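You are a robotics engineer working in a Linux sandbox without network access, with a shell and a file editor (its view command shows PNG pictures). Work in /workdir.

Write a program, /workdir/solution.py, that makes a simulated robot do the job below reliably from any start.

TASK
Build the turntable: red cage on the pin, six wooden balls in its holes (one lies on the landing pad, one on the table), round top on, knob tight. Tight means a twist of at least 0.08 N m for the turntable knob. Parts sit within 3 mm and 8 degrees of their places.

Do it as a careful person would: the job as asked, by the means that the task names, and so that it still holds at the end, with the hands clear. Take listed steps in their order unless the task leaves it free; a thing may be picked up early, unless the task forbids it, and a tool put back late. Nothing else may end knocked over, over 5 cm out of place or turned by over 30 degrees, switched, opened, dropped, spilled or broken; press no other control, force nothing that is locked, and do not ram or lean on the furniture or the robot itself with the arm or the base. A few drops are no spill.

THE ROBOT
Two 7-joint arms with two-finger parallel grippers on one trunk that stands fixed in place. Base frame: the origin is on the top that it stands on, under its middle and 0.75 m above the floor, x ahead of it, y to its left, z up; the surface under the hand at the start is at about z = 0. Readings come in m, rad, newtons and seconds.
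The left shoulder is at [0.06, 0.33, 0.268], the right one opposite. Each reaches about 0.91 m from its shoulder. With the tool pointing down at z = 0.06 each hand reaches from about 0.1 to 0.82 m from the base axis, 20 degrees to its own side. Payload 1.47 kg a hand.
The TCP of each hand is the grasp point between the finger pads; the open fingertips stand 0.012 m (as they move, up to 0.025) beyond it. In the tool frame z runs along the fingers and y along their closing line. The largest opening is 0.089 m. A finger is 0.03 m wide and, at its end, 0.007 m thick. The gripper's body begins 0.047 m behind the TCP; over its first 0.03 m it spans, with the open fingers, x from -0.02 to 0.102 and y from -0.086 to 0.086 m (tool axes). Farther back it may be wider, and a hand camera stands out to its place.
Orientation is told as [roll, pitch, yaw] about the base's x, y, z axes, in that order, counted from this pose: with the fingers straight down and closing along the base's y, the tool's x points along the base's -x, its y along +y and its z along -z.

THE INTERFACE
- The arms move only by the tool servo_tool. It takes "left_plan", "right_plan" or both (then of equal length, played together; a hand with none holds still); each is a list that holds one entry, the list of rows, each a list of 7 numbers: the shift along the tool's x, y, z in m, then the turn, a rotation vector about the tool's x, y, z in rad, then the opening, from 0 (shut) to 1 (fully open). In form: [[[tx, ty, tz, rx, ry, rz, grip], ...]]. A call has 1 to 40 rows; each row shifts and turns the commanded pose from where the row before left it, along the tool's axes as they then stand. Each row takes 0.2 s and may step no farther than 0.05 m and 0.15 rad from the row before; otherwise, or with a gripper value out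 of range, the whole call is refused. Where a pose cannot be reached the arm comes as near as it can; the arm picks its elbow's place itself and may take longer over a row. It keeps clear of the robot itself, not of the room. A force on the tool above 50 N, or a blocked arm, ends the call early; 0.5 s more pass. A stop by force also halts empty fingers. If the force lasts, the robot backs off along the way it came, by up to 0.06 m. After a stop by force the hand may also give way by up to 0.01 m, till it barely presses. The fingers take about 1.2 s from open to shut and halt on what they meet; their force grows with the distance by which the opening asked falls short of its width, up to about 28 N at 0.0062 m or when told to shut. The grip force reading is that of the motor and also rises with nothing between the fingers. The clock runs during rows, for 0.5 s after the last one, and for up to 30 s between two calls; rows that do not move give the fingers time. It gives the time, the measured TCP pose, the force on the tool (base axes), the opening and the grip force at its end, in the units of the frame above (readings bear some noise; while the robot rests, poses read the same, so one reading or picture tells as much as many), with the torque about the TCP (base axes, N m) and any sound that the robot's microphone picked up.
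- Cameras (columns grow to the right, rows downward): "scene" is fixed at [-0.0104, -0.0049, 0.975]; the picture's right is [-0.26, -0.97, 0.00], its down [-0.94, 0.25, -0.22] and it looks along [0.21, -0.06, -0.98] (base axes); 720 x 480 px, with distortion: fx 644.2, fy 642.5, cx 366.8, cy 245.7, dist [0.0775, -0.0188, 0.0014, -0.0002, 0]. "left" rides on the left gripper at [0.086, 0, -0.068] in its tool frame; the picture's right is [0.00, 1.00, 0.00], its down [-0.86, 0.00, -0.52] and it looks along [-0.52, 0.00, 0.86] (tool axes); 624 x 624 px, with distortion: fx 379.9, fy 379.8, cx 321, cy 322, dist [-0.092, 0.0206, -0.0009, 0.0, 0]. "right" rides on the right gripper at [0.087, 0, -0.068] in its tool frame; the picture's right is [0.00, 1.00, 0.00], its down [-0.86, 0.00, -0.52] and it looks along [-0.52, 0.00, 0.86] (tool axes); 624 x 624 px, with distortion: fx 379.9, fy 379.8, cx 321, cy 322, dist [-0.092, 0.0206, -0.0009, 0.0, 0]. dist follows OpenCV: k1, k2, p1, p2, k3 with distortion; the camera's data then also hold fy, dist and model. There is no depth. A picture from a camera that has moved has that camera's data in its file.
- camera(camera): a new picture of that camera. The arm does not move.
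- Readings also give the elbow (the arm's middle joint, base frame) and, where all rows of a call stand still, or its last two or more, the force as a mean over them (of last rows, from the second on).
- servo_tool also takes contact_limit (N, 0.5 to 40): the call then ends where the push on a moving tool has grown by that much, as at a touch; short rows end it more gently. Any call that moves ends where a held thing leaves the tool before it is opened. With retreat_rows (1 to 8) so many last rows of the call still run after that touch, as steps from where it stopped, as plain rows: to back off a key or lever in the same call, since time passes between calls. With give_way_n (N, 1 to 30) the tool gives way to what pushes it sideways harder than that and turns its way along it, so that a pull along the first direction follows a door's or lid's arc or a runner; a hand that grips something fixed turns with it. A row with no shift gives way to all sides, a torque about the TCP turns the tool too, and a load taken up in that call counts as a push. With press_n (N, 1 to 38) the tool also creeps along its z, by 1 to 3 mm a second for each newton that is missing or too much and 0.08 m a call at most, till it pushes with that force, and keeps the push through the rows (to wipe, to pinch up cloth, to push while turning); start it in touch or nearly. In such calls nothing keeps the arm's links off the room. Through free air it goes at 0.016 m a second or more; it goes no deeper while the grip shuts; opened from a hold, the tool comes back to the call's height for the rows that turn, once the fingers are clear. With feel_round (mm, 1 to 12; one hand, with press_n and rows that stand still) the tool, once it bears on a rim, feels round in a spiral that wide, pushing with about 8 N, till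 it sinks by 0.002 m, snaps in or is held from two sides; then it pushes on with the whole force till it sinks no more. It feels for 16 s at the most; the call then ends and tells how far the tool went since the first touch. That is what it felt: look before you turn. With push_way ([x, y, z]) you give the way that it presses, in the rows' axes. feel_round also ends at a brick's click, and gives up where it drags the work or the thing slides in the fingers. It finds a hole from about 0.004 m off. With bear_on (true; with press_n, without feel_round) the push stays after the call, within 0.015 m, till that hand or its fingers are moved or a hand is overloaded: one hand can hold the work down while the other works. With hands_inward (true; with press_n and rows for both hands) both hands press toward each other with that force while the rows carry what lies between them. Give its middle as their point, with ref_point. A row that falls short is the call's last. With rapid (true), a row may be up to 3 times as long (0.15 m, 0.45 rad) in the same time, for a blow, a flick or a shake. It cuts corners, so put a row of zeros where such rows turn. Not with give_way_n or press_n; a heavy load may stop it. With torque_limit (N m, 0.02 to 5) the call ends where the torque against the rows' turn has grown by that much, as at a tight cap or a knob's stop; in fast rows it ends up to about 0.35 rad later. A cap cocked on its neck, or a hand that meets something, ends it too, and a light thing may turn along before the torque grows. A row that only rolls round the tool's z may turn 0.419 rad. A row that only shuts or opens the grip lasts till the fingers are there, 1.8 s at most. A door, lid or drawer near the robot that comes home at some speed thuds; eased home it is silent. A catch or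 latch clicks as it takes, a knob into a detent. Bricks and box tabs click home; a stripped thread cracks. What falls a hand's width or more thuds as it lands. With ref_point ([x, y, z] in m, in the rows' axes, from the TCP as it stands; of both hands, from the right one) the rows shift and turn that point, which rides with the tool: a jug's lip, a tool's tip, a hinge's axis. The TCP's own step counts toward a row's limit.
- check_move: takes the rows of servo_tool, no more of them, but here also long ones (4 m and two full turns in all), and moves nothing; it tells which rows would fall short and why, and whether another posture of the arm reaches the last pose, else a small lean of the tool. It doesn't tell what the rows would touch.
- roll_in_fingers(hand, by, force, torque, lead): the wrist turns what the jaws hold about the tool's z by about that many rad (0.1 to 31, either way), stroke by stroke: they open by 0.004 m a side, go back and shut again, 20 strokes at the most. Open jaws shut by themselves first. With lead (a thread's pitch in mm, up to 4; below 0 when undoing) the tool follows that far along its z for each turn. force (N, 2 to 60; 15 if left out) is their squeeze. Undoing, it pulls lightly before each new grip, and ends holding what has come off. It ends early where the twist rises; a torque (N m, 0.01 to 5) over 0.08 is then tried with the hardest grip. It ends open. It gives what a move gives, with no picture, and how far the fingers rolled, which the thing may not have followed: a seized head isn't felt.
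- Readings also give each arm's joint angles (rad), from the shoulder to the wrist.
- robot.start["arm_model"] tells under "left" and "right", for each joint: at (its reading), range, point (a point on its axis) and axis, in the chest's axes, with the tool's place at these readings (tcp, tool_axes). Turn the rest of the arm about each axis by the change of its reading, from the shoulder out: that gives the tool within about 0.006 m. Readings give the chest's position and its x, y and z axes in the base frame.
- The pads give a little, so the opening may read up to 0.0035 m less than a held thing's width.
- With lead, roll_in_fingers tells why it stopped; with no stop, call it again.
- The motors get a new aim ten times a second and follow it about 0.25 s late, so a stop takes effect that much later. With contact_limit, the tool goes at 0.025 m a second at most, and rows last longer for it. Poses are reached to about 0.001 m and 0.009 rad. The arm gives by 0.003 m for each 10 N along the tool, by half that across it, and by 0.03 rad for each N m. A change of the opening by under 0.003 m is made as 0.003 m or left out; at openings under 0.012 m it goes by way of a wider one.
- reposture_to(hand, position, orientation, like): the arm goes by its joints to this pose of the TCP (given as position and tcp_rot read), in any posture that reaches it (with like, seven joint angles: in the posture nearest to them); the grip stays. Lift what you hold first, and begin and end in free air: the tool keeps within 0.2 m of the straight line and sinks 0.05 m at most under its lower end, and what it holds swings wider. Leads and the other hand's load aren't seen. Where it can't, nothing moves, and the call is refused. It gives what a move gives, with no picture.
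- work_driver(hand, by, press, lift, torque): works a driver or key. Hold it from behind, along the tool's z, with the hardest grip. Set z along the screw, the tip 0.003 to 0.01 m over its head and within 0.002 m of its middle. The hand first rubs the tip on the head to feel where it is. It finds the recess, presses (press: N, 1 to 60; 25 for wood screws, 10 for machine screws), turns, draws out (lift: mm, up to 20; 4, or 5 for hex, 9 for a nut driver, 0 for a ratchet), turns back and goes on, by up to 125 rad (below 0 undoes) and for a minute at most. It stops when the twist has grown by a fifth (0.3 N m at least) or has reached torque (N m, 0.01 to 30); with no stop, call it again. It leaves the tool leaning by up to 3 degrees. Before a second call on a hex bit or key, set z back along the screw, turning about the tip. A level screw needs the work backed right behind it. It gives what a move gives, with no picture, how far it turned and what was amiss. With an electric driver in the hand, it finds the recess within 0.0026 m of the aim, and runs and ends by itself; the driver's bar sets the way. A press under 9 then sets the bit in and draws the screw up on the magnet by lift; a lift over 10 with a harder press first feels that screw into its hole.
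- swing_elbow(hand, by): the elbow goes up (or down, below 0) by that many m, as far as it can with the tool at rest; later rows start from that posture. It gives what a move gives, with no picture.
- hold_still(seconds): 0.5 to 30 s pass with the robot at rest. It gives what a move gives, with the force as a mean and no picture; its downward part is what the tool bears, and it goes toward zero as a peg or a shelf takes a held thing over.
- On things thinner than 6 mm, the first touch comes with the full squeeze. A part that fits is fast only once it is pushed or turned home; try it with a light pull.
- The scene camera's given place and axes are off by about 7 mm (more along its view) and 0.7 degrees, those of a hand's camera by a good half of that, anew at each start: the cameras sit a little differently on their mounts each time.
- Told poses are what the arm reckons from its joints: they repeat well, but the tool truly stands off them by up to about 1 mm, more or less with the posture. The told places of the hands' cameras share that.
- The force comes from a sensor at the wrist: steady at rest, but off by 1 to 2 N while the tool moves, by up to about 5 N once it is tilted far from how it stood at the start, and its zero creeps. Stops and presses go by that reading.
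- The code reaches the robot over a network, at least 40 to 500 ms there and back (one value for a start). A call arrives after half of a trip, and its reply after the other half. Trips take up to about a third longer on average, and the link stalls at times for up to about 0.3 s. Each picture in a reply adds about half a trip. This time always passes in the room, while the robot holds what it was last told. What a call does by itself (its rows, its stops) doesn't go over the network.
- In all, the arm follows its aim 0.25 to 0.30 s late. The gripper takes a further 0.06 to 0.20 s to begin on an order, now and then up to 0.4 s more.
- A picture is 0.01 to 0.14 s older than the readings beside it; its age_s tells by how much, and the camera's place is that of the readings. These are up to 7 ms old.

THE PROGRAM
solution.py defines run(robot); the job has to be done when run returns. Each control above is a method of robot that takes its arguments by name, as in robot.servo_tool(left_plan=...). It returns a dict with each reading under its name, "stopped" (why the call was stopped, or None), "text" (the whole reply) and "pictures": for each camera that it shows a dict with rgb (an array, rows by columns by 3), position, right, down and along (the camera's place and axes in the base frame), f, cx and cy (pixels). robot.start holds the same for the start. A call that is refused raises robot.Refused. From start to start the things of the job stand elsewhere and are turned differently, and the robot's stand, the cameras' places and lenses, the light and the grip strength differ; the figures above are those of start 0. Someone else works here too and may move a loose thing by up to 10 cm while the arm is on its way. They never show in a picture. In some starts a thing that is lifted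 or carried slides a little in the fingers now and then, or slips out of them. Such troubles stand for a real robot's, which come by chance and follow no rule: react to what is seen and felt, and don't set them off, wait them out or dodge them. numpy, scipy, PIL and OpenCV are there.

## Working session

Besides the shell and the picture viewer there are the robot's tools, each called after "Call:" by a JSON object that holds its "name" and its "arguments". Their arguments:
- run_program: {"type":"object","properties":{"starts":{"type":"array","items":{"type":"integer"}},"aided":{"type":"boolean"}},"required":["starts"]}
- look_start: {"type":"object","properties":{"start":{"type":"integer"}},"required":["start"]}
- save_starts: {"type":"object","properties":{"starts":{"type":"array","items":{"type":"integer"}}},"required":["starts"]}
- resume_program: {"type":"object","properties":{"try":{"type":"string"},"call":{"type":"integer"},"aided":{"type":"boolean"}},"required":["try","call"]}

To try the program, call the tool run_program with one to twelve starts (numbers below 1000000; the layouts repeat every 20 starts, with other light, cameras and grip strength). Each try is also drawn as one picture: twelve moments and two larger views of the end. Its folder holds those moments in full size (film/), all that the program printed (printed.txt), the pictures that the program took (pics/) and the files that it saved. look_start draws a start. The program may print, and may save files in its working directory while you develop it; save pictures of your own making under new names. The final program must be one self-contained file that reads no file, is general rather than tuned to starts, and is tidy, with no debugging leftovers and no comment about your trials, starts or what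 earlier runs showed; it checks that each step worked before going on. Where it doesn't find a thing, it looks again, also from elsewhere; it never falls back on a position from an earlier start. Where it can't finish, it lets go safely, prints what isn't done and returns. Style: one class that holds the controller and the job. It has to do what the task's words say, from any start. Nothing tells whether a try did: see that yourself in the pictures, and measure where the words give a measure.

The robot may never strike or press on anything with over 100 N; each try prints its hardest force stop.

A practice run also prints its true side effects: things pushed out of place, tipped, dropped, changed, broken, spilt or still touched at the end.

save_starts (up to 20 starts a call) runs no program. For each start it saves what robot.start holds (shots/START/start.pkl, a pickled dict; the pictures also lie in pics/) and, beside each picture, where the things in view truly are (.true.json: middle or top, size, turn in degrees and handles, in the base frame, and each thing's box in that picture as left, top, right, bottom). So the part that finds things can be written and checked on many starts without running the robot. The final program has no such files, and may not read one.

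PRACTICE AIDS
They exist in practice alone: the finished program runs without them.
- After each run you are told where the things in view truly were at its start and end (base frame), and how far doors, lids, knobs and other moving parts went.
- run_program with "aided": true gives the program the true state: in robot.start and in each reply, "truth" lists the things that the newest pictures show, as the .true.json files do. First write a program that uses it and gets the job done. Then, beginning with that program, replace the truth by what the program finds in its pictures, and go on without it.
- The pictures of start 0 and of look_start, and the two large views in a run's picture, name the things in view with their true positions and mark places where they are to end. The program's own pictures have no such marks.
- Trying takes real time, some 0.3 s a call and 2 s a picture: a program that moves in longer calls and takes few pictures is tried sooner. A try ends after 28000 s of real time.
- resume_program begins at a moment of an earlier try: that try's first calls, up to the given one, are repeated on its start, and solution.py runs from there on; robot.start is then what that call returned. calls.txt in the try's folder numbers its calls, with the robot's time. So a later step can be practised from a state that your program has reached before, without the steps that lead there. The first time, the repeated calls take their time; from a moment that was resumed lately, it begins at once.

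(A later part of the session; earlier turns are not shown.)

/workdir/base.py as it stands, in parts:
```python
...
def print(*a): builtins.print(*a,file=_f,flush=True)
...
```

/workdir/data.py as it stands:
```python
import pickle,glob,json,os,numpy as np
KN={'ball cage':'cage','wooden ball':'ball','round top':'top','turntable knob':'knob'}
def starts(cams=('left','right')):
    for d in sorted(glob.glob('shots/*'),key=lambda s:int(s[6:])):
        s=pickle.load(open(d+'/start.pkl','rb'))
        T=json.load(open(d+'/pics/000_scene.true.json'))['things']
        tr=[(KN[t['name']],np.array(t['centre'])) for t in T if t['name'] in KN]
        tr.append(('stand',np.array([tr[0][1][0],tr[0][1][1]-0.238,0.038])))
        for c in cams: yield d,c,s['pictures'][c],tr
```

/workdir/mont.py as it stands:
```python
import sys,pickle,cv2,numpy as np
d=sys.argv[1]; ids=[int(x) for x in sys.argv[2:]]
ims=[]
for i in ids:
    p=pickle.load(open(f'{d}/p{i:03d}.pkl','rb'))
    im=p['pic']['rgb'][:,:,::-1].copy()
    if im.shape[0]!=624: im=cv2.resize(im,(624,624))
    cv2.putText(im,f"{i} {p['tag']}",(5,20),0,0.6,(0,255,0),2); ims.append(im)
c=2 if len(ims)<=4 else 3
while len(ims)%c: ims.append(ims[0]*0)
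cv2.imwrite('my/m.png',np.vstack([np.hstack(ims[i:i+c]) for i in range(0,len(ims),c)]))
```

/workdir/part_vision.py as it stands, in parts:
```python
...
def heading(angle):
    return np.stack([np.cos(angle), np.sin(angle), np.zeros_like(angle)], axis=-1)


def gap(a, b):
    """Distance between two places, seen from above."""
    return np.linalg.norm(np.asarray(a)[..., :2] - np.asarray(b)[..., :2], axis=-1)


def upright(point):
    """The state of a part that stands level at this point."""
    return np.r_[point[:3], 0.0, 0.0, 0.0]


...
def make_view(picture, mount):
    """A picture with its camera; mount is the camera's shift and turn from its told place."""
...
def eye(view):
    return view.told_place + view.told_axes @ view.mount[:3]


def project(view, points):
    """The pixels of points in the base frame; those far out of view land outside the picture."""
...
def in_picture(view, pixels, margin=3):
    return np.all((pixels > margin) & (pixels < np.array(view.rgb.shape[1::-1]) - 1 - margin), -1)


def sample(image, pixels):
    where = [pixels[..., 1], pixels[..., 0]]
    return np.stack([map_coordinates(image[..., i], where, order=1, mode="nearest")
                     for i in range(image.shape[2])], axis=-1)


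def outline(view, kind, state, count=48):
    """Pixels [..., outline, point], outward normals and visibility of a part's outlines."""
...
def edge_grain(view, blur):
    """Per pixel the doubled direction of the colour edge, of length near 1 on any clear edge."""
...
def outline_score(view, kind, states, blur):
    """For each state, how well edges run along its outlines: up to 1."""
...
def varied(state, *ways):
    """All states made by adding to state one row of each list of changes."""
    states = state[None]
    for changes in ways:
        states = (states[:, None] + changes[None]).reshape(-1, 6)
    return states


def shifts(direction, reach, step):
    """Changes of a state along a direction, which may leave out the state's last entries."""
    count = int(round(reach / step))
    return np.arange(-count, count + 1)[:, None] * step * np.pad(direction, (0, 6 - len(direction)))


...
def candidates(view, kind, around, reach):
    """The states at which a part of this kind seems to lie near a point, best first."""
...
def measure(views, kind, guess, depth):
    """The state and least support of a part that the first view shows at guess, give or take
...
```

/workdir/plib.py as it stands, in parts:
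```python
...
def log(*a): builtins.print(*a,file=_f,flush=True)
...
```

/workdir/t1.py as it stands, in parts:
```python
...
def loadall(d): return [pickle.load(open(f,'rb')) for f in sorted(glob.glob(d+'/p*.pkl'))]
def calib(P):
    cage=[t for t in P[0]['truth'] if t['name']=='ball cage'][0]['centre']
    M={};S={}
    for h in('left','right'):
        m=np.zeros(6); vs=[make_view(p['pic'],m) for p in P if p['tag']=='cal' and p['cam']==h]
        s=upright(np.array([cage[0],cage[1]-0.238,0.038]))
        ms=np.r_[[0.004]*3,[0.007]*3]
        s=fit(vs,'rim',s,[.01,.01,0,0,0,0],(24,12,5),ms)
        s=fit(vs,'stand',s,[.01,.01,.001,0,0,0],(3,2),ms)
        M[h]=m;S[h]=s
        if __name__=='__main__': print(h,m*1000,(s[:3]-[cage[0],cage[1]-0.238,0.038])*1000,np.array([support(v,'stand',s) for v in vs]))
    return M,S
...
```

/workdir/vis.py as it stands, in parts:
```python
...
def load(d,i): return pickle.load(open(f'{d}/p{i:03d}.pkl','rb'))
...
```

View /workdir/my/m.png

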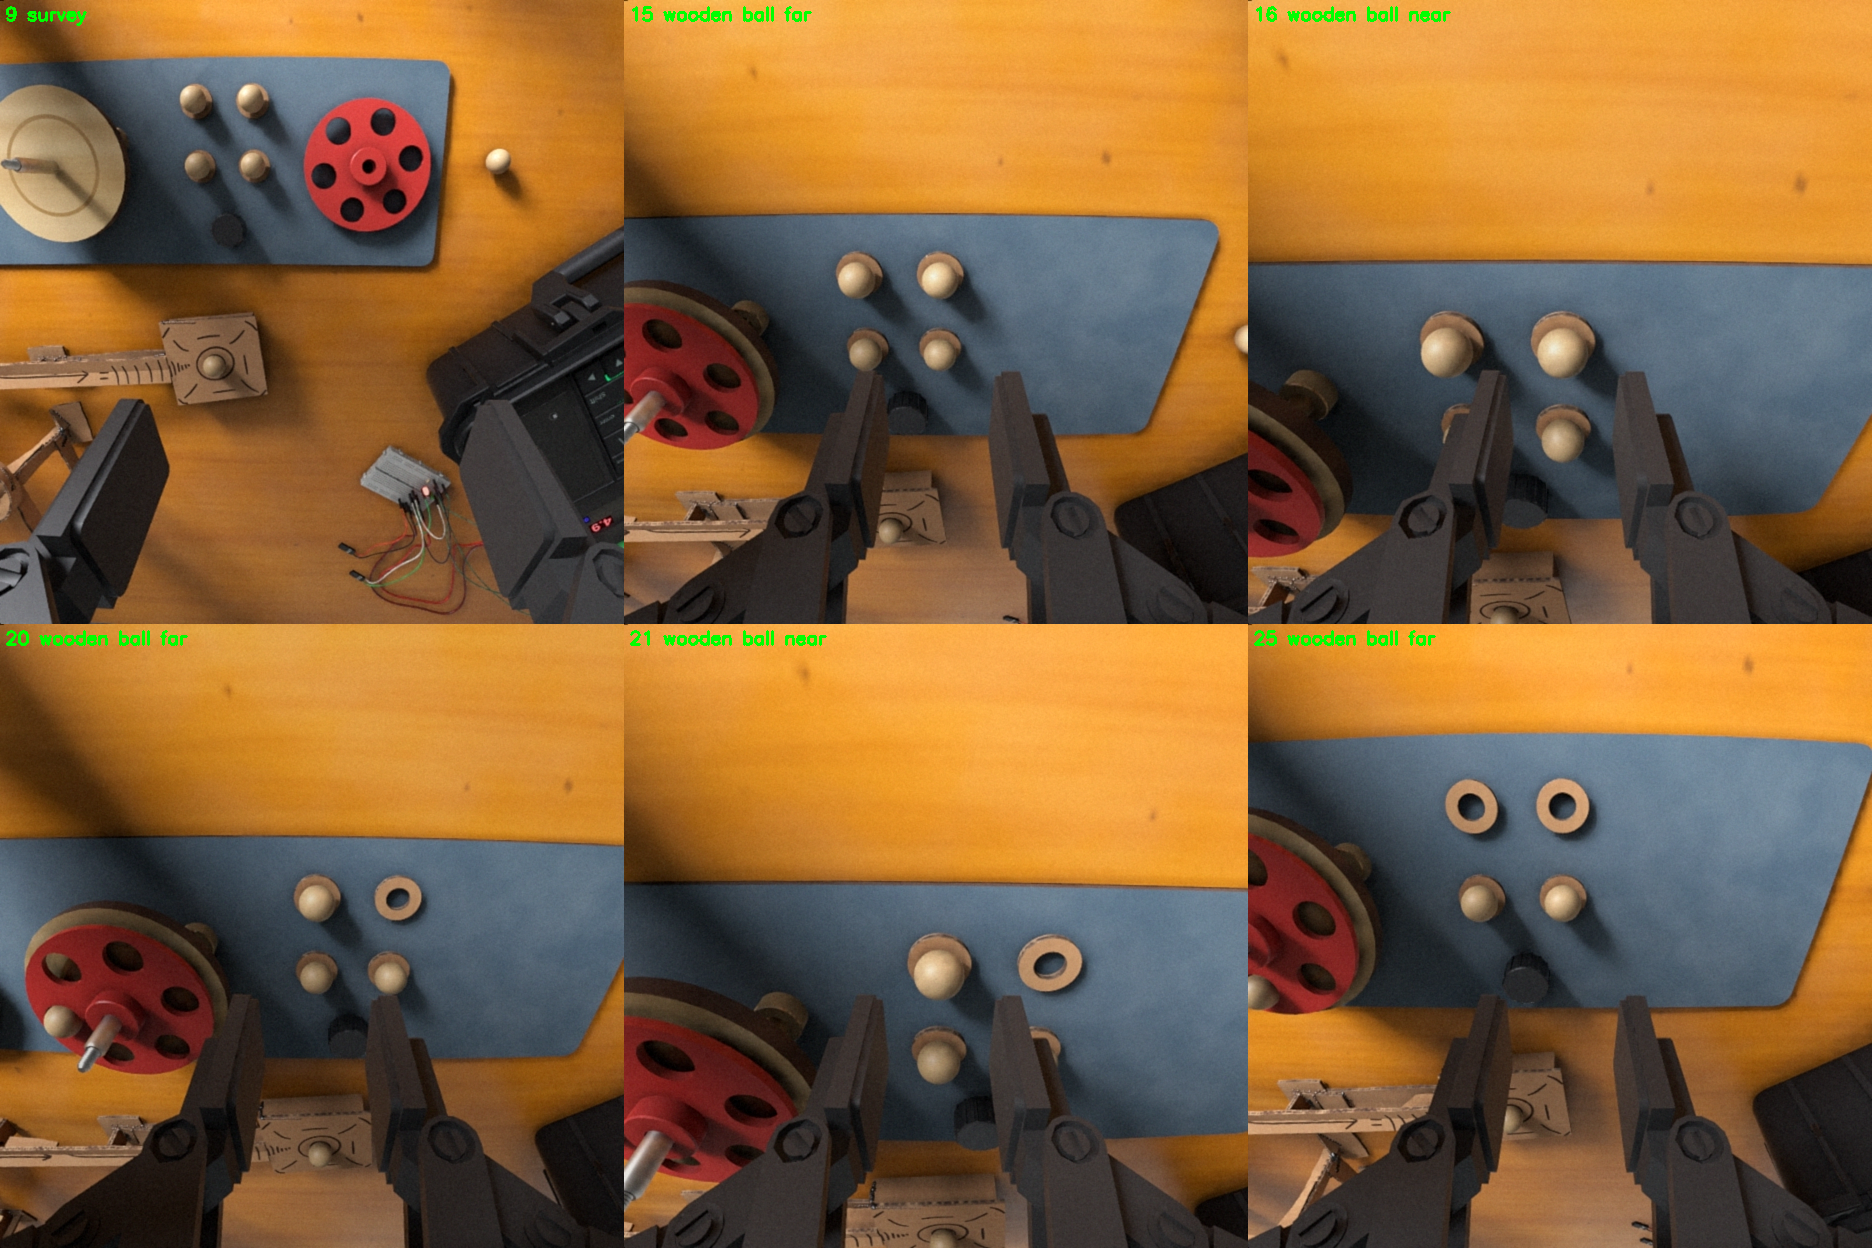

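```bash
cd /workdir && sed -i "s/fit(vs,'rim'/fit(vs,'stand rim'/" t1.py && cat > t6.py <<'EOF'
from t1 import *
from data import KN
D=['runs/005_start3']+sorted(glob.glob('runs/007*'))
rng=np.random.default_rng(0)
def crop(v,states,c,R=0.022,kind='ball'):
    px=project(v,c); r=int(R*v.focal[0]/np.linalg.norm(eye(v)-c)); k=220/(2*r)
    M=np.array([[k,0,110-k*px[0]],[0,k,110-k*px[1]]])
    im=cv2.warpAffine(v.rgb[:,:,::-1].astype(np.uint8),M,(220,220),flags=cv2.INTER_CUBIC)
    for s,col in states:
        for p in outline(v,kind,s,24)[0].reshape(-1,2): cv2.circle(im,tuple(np.round(M@np.r_[p,1]).astype(int)),1,col,-1)
    return im
if __name__=='__main__':
  ims=[]
  for d in D:
    P=loadall(d); M,S=pickle.load(open(d+'/cal.pk','rb')); o=[]; t0=time.time()
    for i,p in enumerate(P):
        if p['tag']!='wooden ball far': continue
        n=p['tag'][:-4]; k=KN[n]; h=p['cam']
        c=min([np.array(t['centre']) for t in p['truth'] if t['name']==n],key=lambda c:gap(c,p[h+'_position']))
        vs=[make_view(q['pic'],M[h]) for q in P[i:i+2]]
        cs=candidates(vs[0],k,c+rng.normal(0,0.002,3),0.02)
        s,sup=measure(vs,k,cs[0],0.012)
        o.append('%s %.2f'%(np.round((s[:3]-c)*1000,1),sup))
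        if np.linalg.norm(s[:3]-c)>0.0025: ims.append(np.vstack([crop(v,[(s,(0,0,255)),(upright(c),(0,255,0))],c) for v in vs]))
    print(' '.join(o))
  if ims: cv2.imwrite('my/m.png',np.hstack(ims[:8]))
EOF
python3 t6.py
```

```text
[-4.  -3.2  2.3] 0.44 [  2.4  -2.8 -10.4] 0.46 [-0.8 -2.8 -3.4] 0.44 [ 1.6 -2.9 -9.8] 0.35 [-0.7  0.2  0.3] 0.65 [ 1.3  1.1 -4.4] 0.54
[0.7 0.  0.6] 0.81 [1.  0.1 0.1] 0.85 [ 0.7 -0.   0.9] 0.83 [0.2 0.1 1.4] 0.85 [1.2 0.5 0.8] 0.77 [ 1.2 -0.1 -0. ] 0.67
[ 0.7 -4.  -4.3] 0.46 [ 0.3 -0.6  1.2] 0.75 [ 0.6 -0.7  0.9] 0.75 [ 0.7 -0.6  0.1] 0.85 [ 1.3 -0.8  0. ] 0.71 [ 0.4 -0.9  0.8] 0.56
[ 0.4 -2.7 -4.7] 0.40 [-0.3  0.7  2. ] 0.79 [0.2 0.8 1.1] 0.75 [0.1 0.9 1.3] 0.77 [0.2 0.7 0.5] 0.81 [ 2.9  1.9 -7.2] 0.58
[ 0.  -0.1  1.5] 0.81 [-0.1 -0.1  1.5] 0.77 [ 0.4 -0.1  1.2] 0.75 [ 0.3 -0.1  1.4] 0.77 [0.1 0.2 0.9] 0.73 [ 0.1 -0.   0.3] 0.58
[ 0.8 -0.8  0.7] 0.85 [ 0.1 -0.6  1.8] 0.83 [-0.  -0.4  2. ] 0.81 [-0.1 -0.4  2.2] 0.77 [ 1.4 -0.3  0.4] 0.81 [ 0.1 -0.6  0.1] 0.83
```

View /workdir/my/m.png

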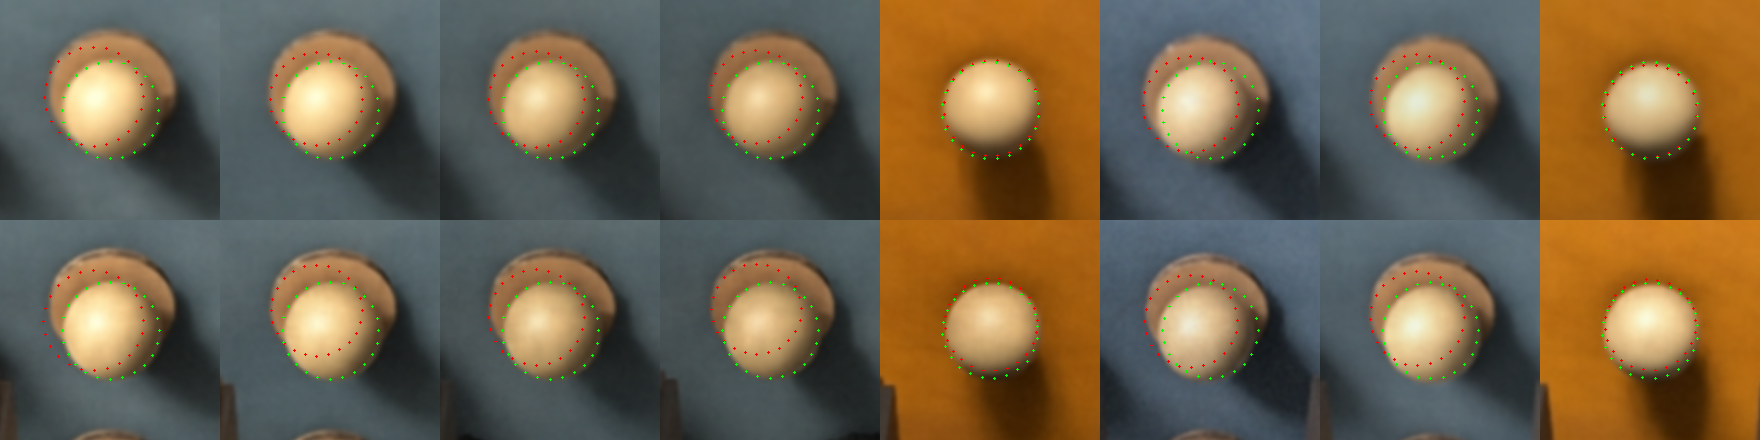

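```bash
cd /workdir && nproc && cat > t7.py <<'EOF'
from t1 import *
import part_vision as pv
from multiprocessing import Pool
D=['runs/005_start3']+sorted(glob.glob('runs/007*'))
def mk(chroma,wide,eps,mode):
    def eg(view,blur):
        key=(blur,chroma,wide,eps,mode)
        if key not in view.grain:
            im=np.sqrt(view.rgb+8)
            if chroma:
                l=np.log(view.rgb+8); im=np.dstack([im.mean(-1)*1.7,chroma*(l-l.mean(-1,keepdims=True))])
            image=cv2.GaussianBlur(im,(0,0),blur)
            dy,dx=np.gradient(image,axis=(0,1))
            xx,yy,xy=(dx*dx).sum(-1),(dy*dy).sum(-1),(dx*dy).sum(-1)
            e=xx+yy
            if mode==0: den=e+eps/blur
            elif mode==1: den=0.5*e+cv2.GaussianBlur(e,(0,0),wide)+eps/blur
            elif mode==2: den=2*cv2.GaussianBlur(e,(0,0),wide)+eps/blur
            elif mode==3:
                s=np.clip(2*(1-cv2.GaussianBlur(e,(0,0),wide)/(e+1e-9)),0,1); den=(e+eps/blur)/(s+1e-9)
            view.grain[key]=np.dstack([xx-yy,2*xy])/den[...,None]
        return view.grain[key]
    return eg
V=[(0,0,.015,0),(0,2,.015,1),(0,2,.015,2),(0,2,.015,3),(0,3,.015,3),(10,2,.015,1),(10,2,.015,2),(10,2,.015,3),(20,2,.03,2),(20,2,.03,3),(20,1.5,.03,3),(20,3,.03,3)]
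def job(d):
    cv2.setNumThreads(1)
    P=loadall(d); M,S=pickle.load(open(d+'/cal.pk','rb')); out=[]
    for i,p in enumerate(P):
        if p['cam']!='left' or p['tag'] not in('wooden ball far','wooden ball near','survey','cal','ball cage far'): continue
        v=make_view(p['pic'],M['left'])
        for t in p['truth']:
            if t['name']!='wooden ball' or t['centre'][2]>0.04: continue
            c=np.array(t['centre']); px=project(v,c)
            if not in_picture(v,px,30) or px[1]>350: continue
            st=varied(upright(c),shifts([1,0],0.009,0.0005),shifts([0,1],0.009,0.0005)); g=gap(st,c); r=[]
            for a in V:
                pv.edge_grain=mk(*a); sc=outline_score(v,'ball',st,0.7)
                r.append((sc[g<0.0016].max(),sc[g>0.003].max()))
            out.append(r)
    return out
if __name__=='__main__':
    R=np.array(sum(Pool(4).map(job,D),[])); print(R.shape)
    for a,r in zip(V,R.transpose(1,0,2)):
        q=r[:,1]/r[:,0]
        print(a,'fail',(q>1).sum(),'ratio pct',np.percentile(q,[50,90,97,100]),'true',np.percentile(r[:,0],[0,5,50,100]))
EOF
time python3 t7.py
```

```text
2
(160, 12, 2)
(0, 0, 0.015, 0) fail 28 ratio pct [0.9  1.05 1.12 1.34] true [0.6  0.66 0.81 0.98]
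(0, 2, 0.015, 1) fail 11 ratio pct [0.67 0.93 1.09 1.21] true [0.51 0.56 0.72 0.93]
(0, 2, 0.015, 2) fail 6 ratio pct [0.62 0.85 1.03 1.17] true [0.45 0.51 0.69 0.89]
(0, 2, 0.015, 3) fail 2 ratio pct [0.53 0.74 0.92 1.09] true [0.36 0.43 0.59 0.83]
(0, 3, 0.015, 3) fail 2 ratio pct [0.56 0.77 0.93 1.05] true [0.4  0.5  0.66 0.96]
(10, 2, 0.015, 1) fail 11 ratio pct [0.68 0.94 1.1  1.24] true [0.49 0.55 0.72 0.92]
(10, 2, 0.015, 2) fail 8 ratio pct [0.65 0.87 1.07 1.19] true [0.4  0.49 0.67 0.88]
(10, 2, 0.015, 3) fail 7 ratio pct [0.54 0.82 1.05 1.16] true [0.25 0.37 0.57 0.81]
(20, 2, 0.03, 2) fail 15 ratio pct [0.72 0.96 1.19 1.28] true [0.31 0.39 0.64 0.89]
(20, 2, 0.03, 3) fail 23 ratio pct [0.61 1.15 1.3  2.58] true [0.11 0.25 0.52 0.81]
(20, 1.5, 0.03, 3) fail 22 ratio pct [0.57 1.04 1.28 2.75] true [0.08 0.21 0.41 0.64]
(20, 3, 0.03, 3) fail 28 ratio pct [0.68 1.12 1.32 1.89] true [0.19 0.31 0.58 0.94]
real	0m36.610s
user	1m6.784s
sys	0m4.667s
```

```bash
cd /workdir && cat > t7.py <<'EOF'
from t1 import *
import part_vision as pv
from multiprocessing import Pool
D=['runs/005_start3']+sorted(glob.glob('runs/007*'))
def mk(wide,eps,gain):
    def eg(view,blur):
        key=(blur,wide,eps,gain)
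        if key not in view.grain:
            image=cv2.GaussianBlur(np.sqrt(view.rgb+8),(0,0),blur)
            dy,dx=np.gradient(image,axis=(0,1))
            xx,yy,xy=(dx*dx).sum(-1),(dy*dy).sum(-1),(dx*dy).sum(-1)
            e=xx+yy
            s=np.clip(gain*(1-cv2.GaussianBlur(e,(0,0),wide)/(e+1e-9)),0,1)
            view.grain[key]=np.dstack([xx-yy,2*xy])*(s/(e+eps/blur))[...,None]
        return view.grain[key]
    return eg
V=[(2,.015,2,0,.7),(2,.015,2,1,.7),(2,.015,2,2,.7),(3,.015,2,1,.7),(2,.015,4,1,.7),(2,.03,3,1,.7),(2,.03,3,2,.7),(2.5,.015,3,1,.7),(2.5,.015,3,1,1.),(2.5,.008,3,1,1.)]
K,N=sys.argv[1],{'ball':'wooden ball','knob':'turntable knob'}[sys.argv[1]]
def job(d):
    cv2.setNumThreads(1)
    P=loadall(d); M,S=pickle.load(open(d+'/cal.pk','rb')); out=[]
    for i,p in enumerate(P):
        if p['cam']!='left' or p['tag'] not in('wooden ball far',N+' far',N+' near','survey','cal','ball cage far'): continue
        v=make_view(p['pic'],M['left'])
        for t in p['truth']:
            if t['name']!=N or t['centre'][2]>0.04: continue
            c=np.array(t['centre']); px=project(v,c)
            if not in_picture(v,px,30) or px[1]>350: continue
            st=varied(upright(c),shifts([1,0],0.009,0.0005),shifts([0,1],0.009,0.0005)); g=gap(st,c); r=[]
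            for a in V:
                pv.edge_grain=mk(*a[:3]); sc=outline_score(v,K,st,a[4])
                ring=(np.array([0.003,0.0055])[:,None,None]*heading(np.arange(8)*np.pi/4)).reshape(-1,3)
                sc=sc-a[3]*np.linalg.norm(sample(pv.edge_grain(v,a[4]),project(v,st[:,None,:3]+ring)),axis=-1).mean(-1)
                r.append((sc[g<0.0016].max(),sc[g>0.003].max()))
            out.append(r)
    return out
if __name__=='__main__':
    R=np.array(sum(Pool(2).map(job,D),[])); print(R.shape)
    for a,r in zip(V,R.transpose(1,0,2)):
        q=r[:,1]/r[:,0]
        print(a,'fail',(q>1).sum(),'ratio pct',np.percentile(q,[50,90,97,100]),'true',np.percentile(r[:,0],[0,5,50,100]))
EOF
time python3 t7.py ball;  python3 t7.py knob
```

```text
(160, 10, 2)
(2, 0.015, 2, 0, 0.7) fail 2 ratio pct [0.53 0.74 0.92 1.09] true [0.36 0.43 0.59 0.83]
(2, 0.015, 2, 1, 0.7) fail 3 ratio pct [0.41 0.65 0.84 1.09] true [0.24 0.35 0.51 0.79]
(2, 0.015, 2, 2, 0.7) fail 3 ratio pct [0.33 0.66 0.88 1.09] true [0.12 0.25 0.44 0.75]
(3, 0.015, 2, 1, 0.7) fail 2 ratio pct [0.46 0.75 0.95 1.06] true [0.31 0.37 0.57 0.93]
(2, 0.015, 4, 1, 0.7) fail 7 ratio pct [0.47 0.8  1.03 1.32] true [0.25 0.34 0.54 0.89]
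(2, 0.03, 3, 1, 0.7) fail 3 ratio pct [0.44 0.74 0.94 1.14] true [0.29 0.37 0.55 0.9 ]
(2, 0.03, 3, 2, 0.7) fail 5 ratio pct [0.38 0.79 1.01 1.21] true [0.08 0.21 0.44 0.84]
(2.5, 0.015, 3, 1, 0.7) fail 7 ratio pct [0.49 0.82 1.04 1.26] true [0.26 0.35 0.56 0.92]
(2.5, 0.015, 3, 1, 1.0) fail 6 ratio pct [0.49 0.84 1.04 1.3 ] true [0.25 0.35 0.57 0.94]
(2.5, 0.008, 3, 1, 1.0) fail 6 ratio pct [0.49 0.84 1.04 1.3 ] true [0.25 0.35 0.57 0.94]
(28, 10, 2)
(2, 0.015, 2, 0, 0.7) fail 1 ratio pct [0.51 0.8  0.92 1.1 ] true [0.29 0.32 0.5  0.63]
(2, 0.015, 2, 1, 0.7) fail 1 ratio pct [0.47 0.76 0.95 1.12] true [0.26 0.29 0.44 0.62]
(2, 0.015, 2, 2, 0.7) fail 1 ratio pct [0.44 0.69 0.94 1.13] true [0.21 0.26 0.39 0.6 ]
(3, 0.015, 2, 1, 0.7) fail 1 ratio pct [0.46 0.68 0.95 1.16] true [0.31 0.34 0.52 0.67]
(2, 0.015, 4, 1, 0.7) fail 1 ratio pct [0.5  0.82 1.02 1.3 ] true [0.32 0.33 0.5  0.68]
(2, 0.03, 3, 1, 0.7) fail 1 ratio pct [0.5  0.8  0.95 1.13] true [0.29 0.33 0.49 0.65]
(2, 0.03, 3, 2, 0.7) fail 1 ratio pct [0.48 0.76 0.96 1.14] true [0.27 0.29 0.45 0.64]
(2.5, 0.015, 3, 1, 0.7) fail 1 ratio pct [0.49 0.77 1.01 1.28] true [0.33 0.34 0.52 0.69]
(2.5, 0.015, 3, 1, 1.0) fail 1 ratio pct [0.5  0.72 1.   1.33] true [0.35 0.37 0.54 0.73]
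(2.5, 0.008, 3, 1, 1.0) fail 1 ratio pct [0.5  0.73 1.01 1.39] true [0.36 0.37 0.53 0.73]
real	0m21.234s
user	0m39.526s
sys	0m1.709s
```

```bash
cd /workdir && python3 - <<'EOF'
from t1 import *
P=loadall('runs/007_start8')
print([(i,p['tag']) for i,p in enumerate(P) if i>38 or i in(12,13,14)])
for t in P[4]['truth']: print({k:v for k,v in t.items() if k!='box'})
print(P[20]['text'])
EOF
python3 mont.py runs/007_start8 13 18 48 49 54 55
```

```text
[(12, 'ball cage gripped'), (13, 'cage held'), (14, 'cage on'), (39, 'ball in'), (40, 'wooden ball far'), (41, 'wooden ball near'), (42, 'wooden ball gripped'), (43, 'ball held'), (44, 'ball in'), (45, 'round top far'), (46, 'round top near'), (47, 'round top gripped'), (48, 'top lifted'), (49, 'top held'), (50, 'top on'), (51, 'turntable knob far'), (52, 'turntable knob near'), (53, 'turntable knob gripped'), (54, 'knob held'), (55, 'knob set'), (56, 'knob started'), (57, 'done')]
{'name': 'ball cage', 'centre': [0.26, 0.048, 0.013], 'size': [0.1, 0.1, 0.018], 'yaw': -78.0, 'tilt': 0, 'foot_top_z': [0.004, 0.022]}
{'name': 'wooden ball', 'centre': [0.212, -0.042, 0.014], 'size': [0.019, 0.019, 0.019], 'yaw': -90.0, 'tilt': 101, 'foot_top_z': [0.001, 0.027]}
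{'name': 'wooden ball', 'centre': [0.212, -0.086, 0.014], 'size': [0.019, 0.019, 0.019], 'yaw': -90.0, 'tilt': 79, 'foot_top_z': [0.0, 0.028]}
{'name': 'wooden ball', 'centre': [0.26, -0.042, 0.014], 'size': [0.019, 0.019, 0.019], 'yaw': 90.0, 'tilt': 114, 'foot_top_z': [0.0, 0.028]}
{'name': 'wooden ball', 'centre': [0.26, -0.086, 0.014], 'size': [0.019, 0.019, 0.019], 'yaw': 90.0, 'tilt': 166, 'foot_top_z': [0.002, 0.027]}
{'name': 'wooden ball', 'centre': [0.423, -0.009, 0.028], 'size': [0.019, 0.019, 0.019], 'yaw': -89.0, 'tilt': 61, 'foot_top_z': [0.012, 0.044]}
{'name': 'wooden ball', 'centre': [0.271, 0.174, 0.01], 'size': [0.019, 0.019, 0.019], 'yaw': 89.0, 'tilt': 98, 'foot_top_z': [-0.004, 0.023]}
{'name': 'round top', 'centre': [0.229, -0.338, 0.019], 'size': [0.108, 0.108, 0.018], 'yaw': 46.0, 'tilt': 0, 'foot_top_z': [0.01, 0.028]}
{'name': 'turntable knob', 'centre': [0.309, -0.087, 0.012], 'size': [0.028, 0.028, 0.016], 'yaw': 73.0, 'tilt': 0, 'foot_top_z': [0.004, 0.02]}
{'name': 'left arrow key', 'centre': [0.361, 0.253, 0.104], 'handles': [[0.361, 0.253, 0.106]], 'moves': 'slides', 'axis': [0.0, 0.0, -1.0], 'now': -0.0, 'shut_open': [0.0, 0.002]}
{'name': 'up arrow key', 'centre': [0.373, 0.236, 0.104], 'handles': [[0.373, 0.236, 0.106]], 'moves': 'slides', 'axis': [0.0, 0.0, -1.0], 'now': -0.0, 'shut_open': [0.0, 0.002]}
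{'name': 'down arrow key', 'centre': [0.384, 0.219, 0.104], 'handles': [[0.384, 0.219, 0.106]], 'moves': 'slides', 'axis': [0.0, 0.0, -1.0], 'now': -0.0, 'shut_open': [0.0, 0.002]}
{'name': 'space key', 'centre': [0.325, 0.305, 0.104], 'handles': [[0.325, 0.305, 0.106]], 'moves': 'slides', 'axis': [0.0, 0.0, -1.0], 'now': -0.0, 'shut_open': [0.0, 0.002]}
{'name': 'comma key', 'centre': [0.371, 0.278, 0.104], 'handles': [[0.371, 0.278, 0.106]], 'moves': 'slides', 'axis': [0.0, 0.0, -1.0], 'now': -0.0, 'shut_open': [0.0, 0.002]}
{'name': 'full stop key', 'centre': [0.38, 0.265, 0.104], 'handles': [[0.38, 0.265, 0.106]], 'moves': 'slides', 'axis': [0.0, 0.0, -1.0], 'now': -0.0, 'shut_open': [0.0, 0.002]}
{'name': 'M key', 'centre': [0.361, 0.292, 0.104], 'handles': [[0.361, 0.292, 0.106]], 'moves': 'slides', 'axis': [0.0, 0.0, -1.0], 'now': -0.0, 'shut_open': [0.0, 0.002]}
time: 76.0
left_position: [0.2123, -0.0855, 0.1335]
left_tcp_rot: [0.0, -0.002, 0.002]
left_wrist_force: [0.2, 0.1, 0.2]
left_mean force: [0.14, 0.14, 0.35]
left_ft_torque: [-0.01, 0.03, 0.0]
left_width: 0.0333
left_finger_force: 0.1
left_joint angles: [0.728, 0.044, 0.496, 2.288, -0.031, 0.813, -1.897]
left_elbow: [0.088, 0.2719, 0.559]
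right_position: [0.2698, -0.5502, 0.3292]
right_tcp_rot: [0.0, 0.003, -1.307]
right_wrist_force: [0.2, -0.3, -0.1]
right_mean force: [-0.06, -0.3, -0.22]
right_ft_torque: [0.05, 0.03, 0.0]
right_width: 0.0888
right_finger_force: 0.0
right_joint angles: [0.609, -1.119, -0.763, 2.213, -0.696, 1.833, -1.833]
right_elbow: [-0.1221, -0.5011, 0.43]
left joints allow a turn about the tool's z of: [1.047, -4.887]
chest position: [0.0, -0.0001, 0.2682]
chest axes: [[1.0, 0.0, 0.0], [0.0, 1.0, 0.0], [0.0, 0.0, 1.0]]
```

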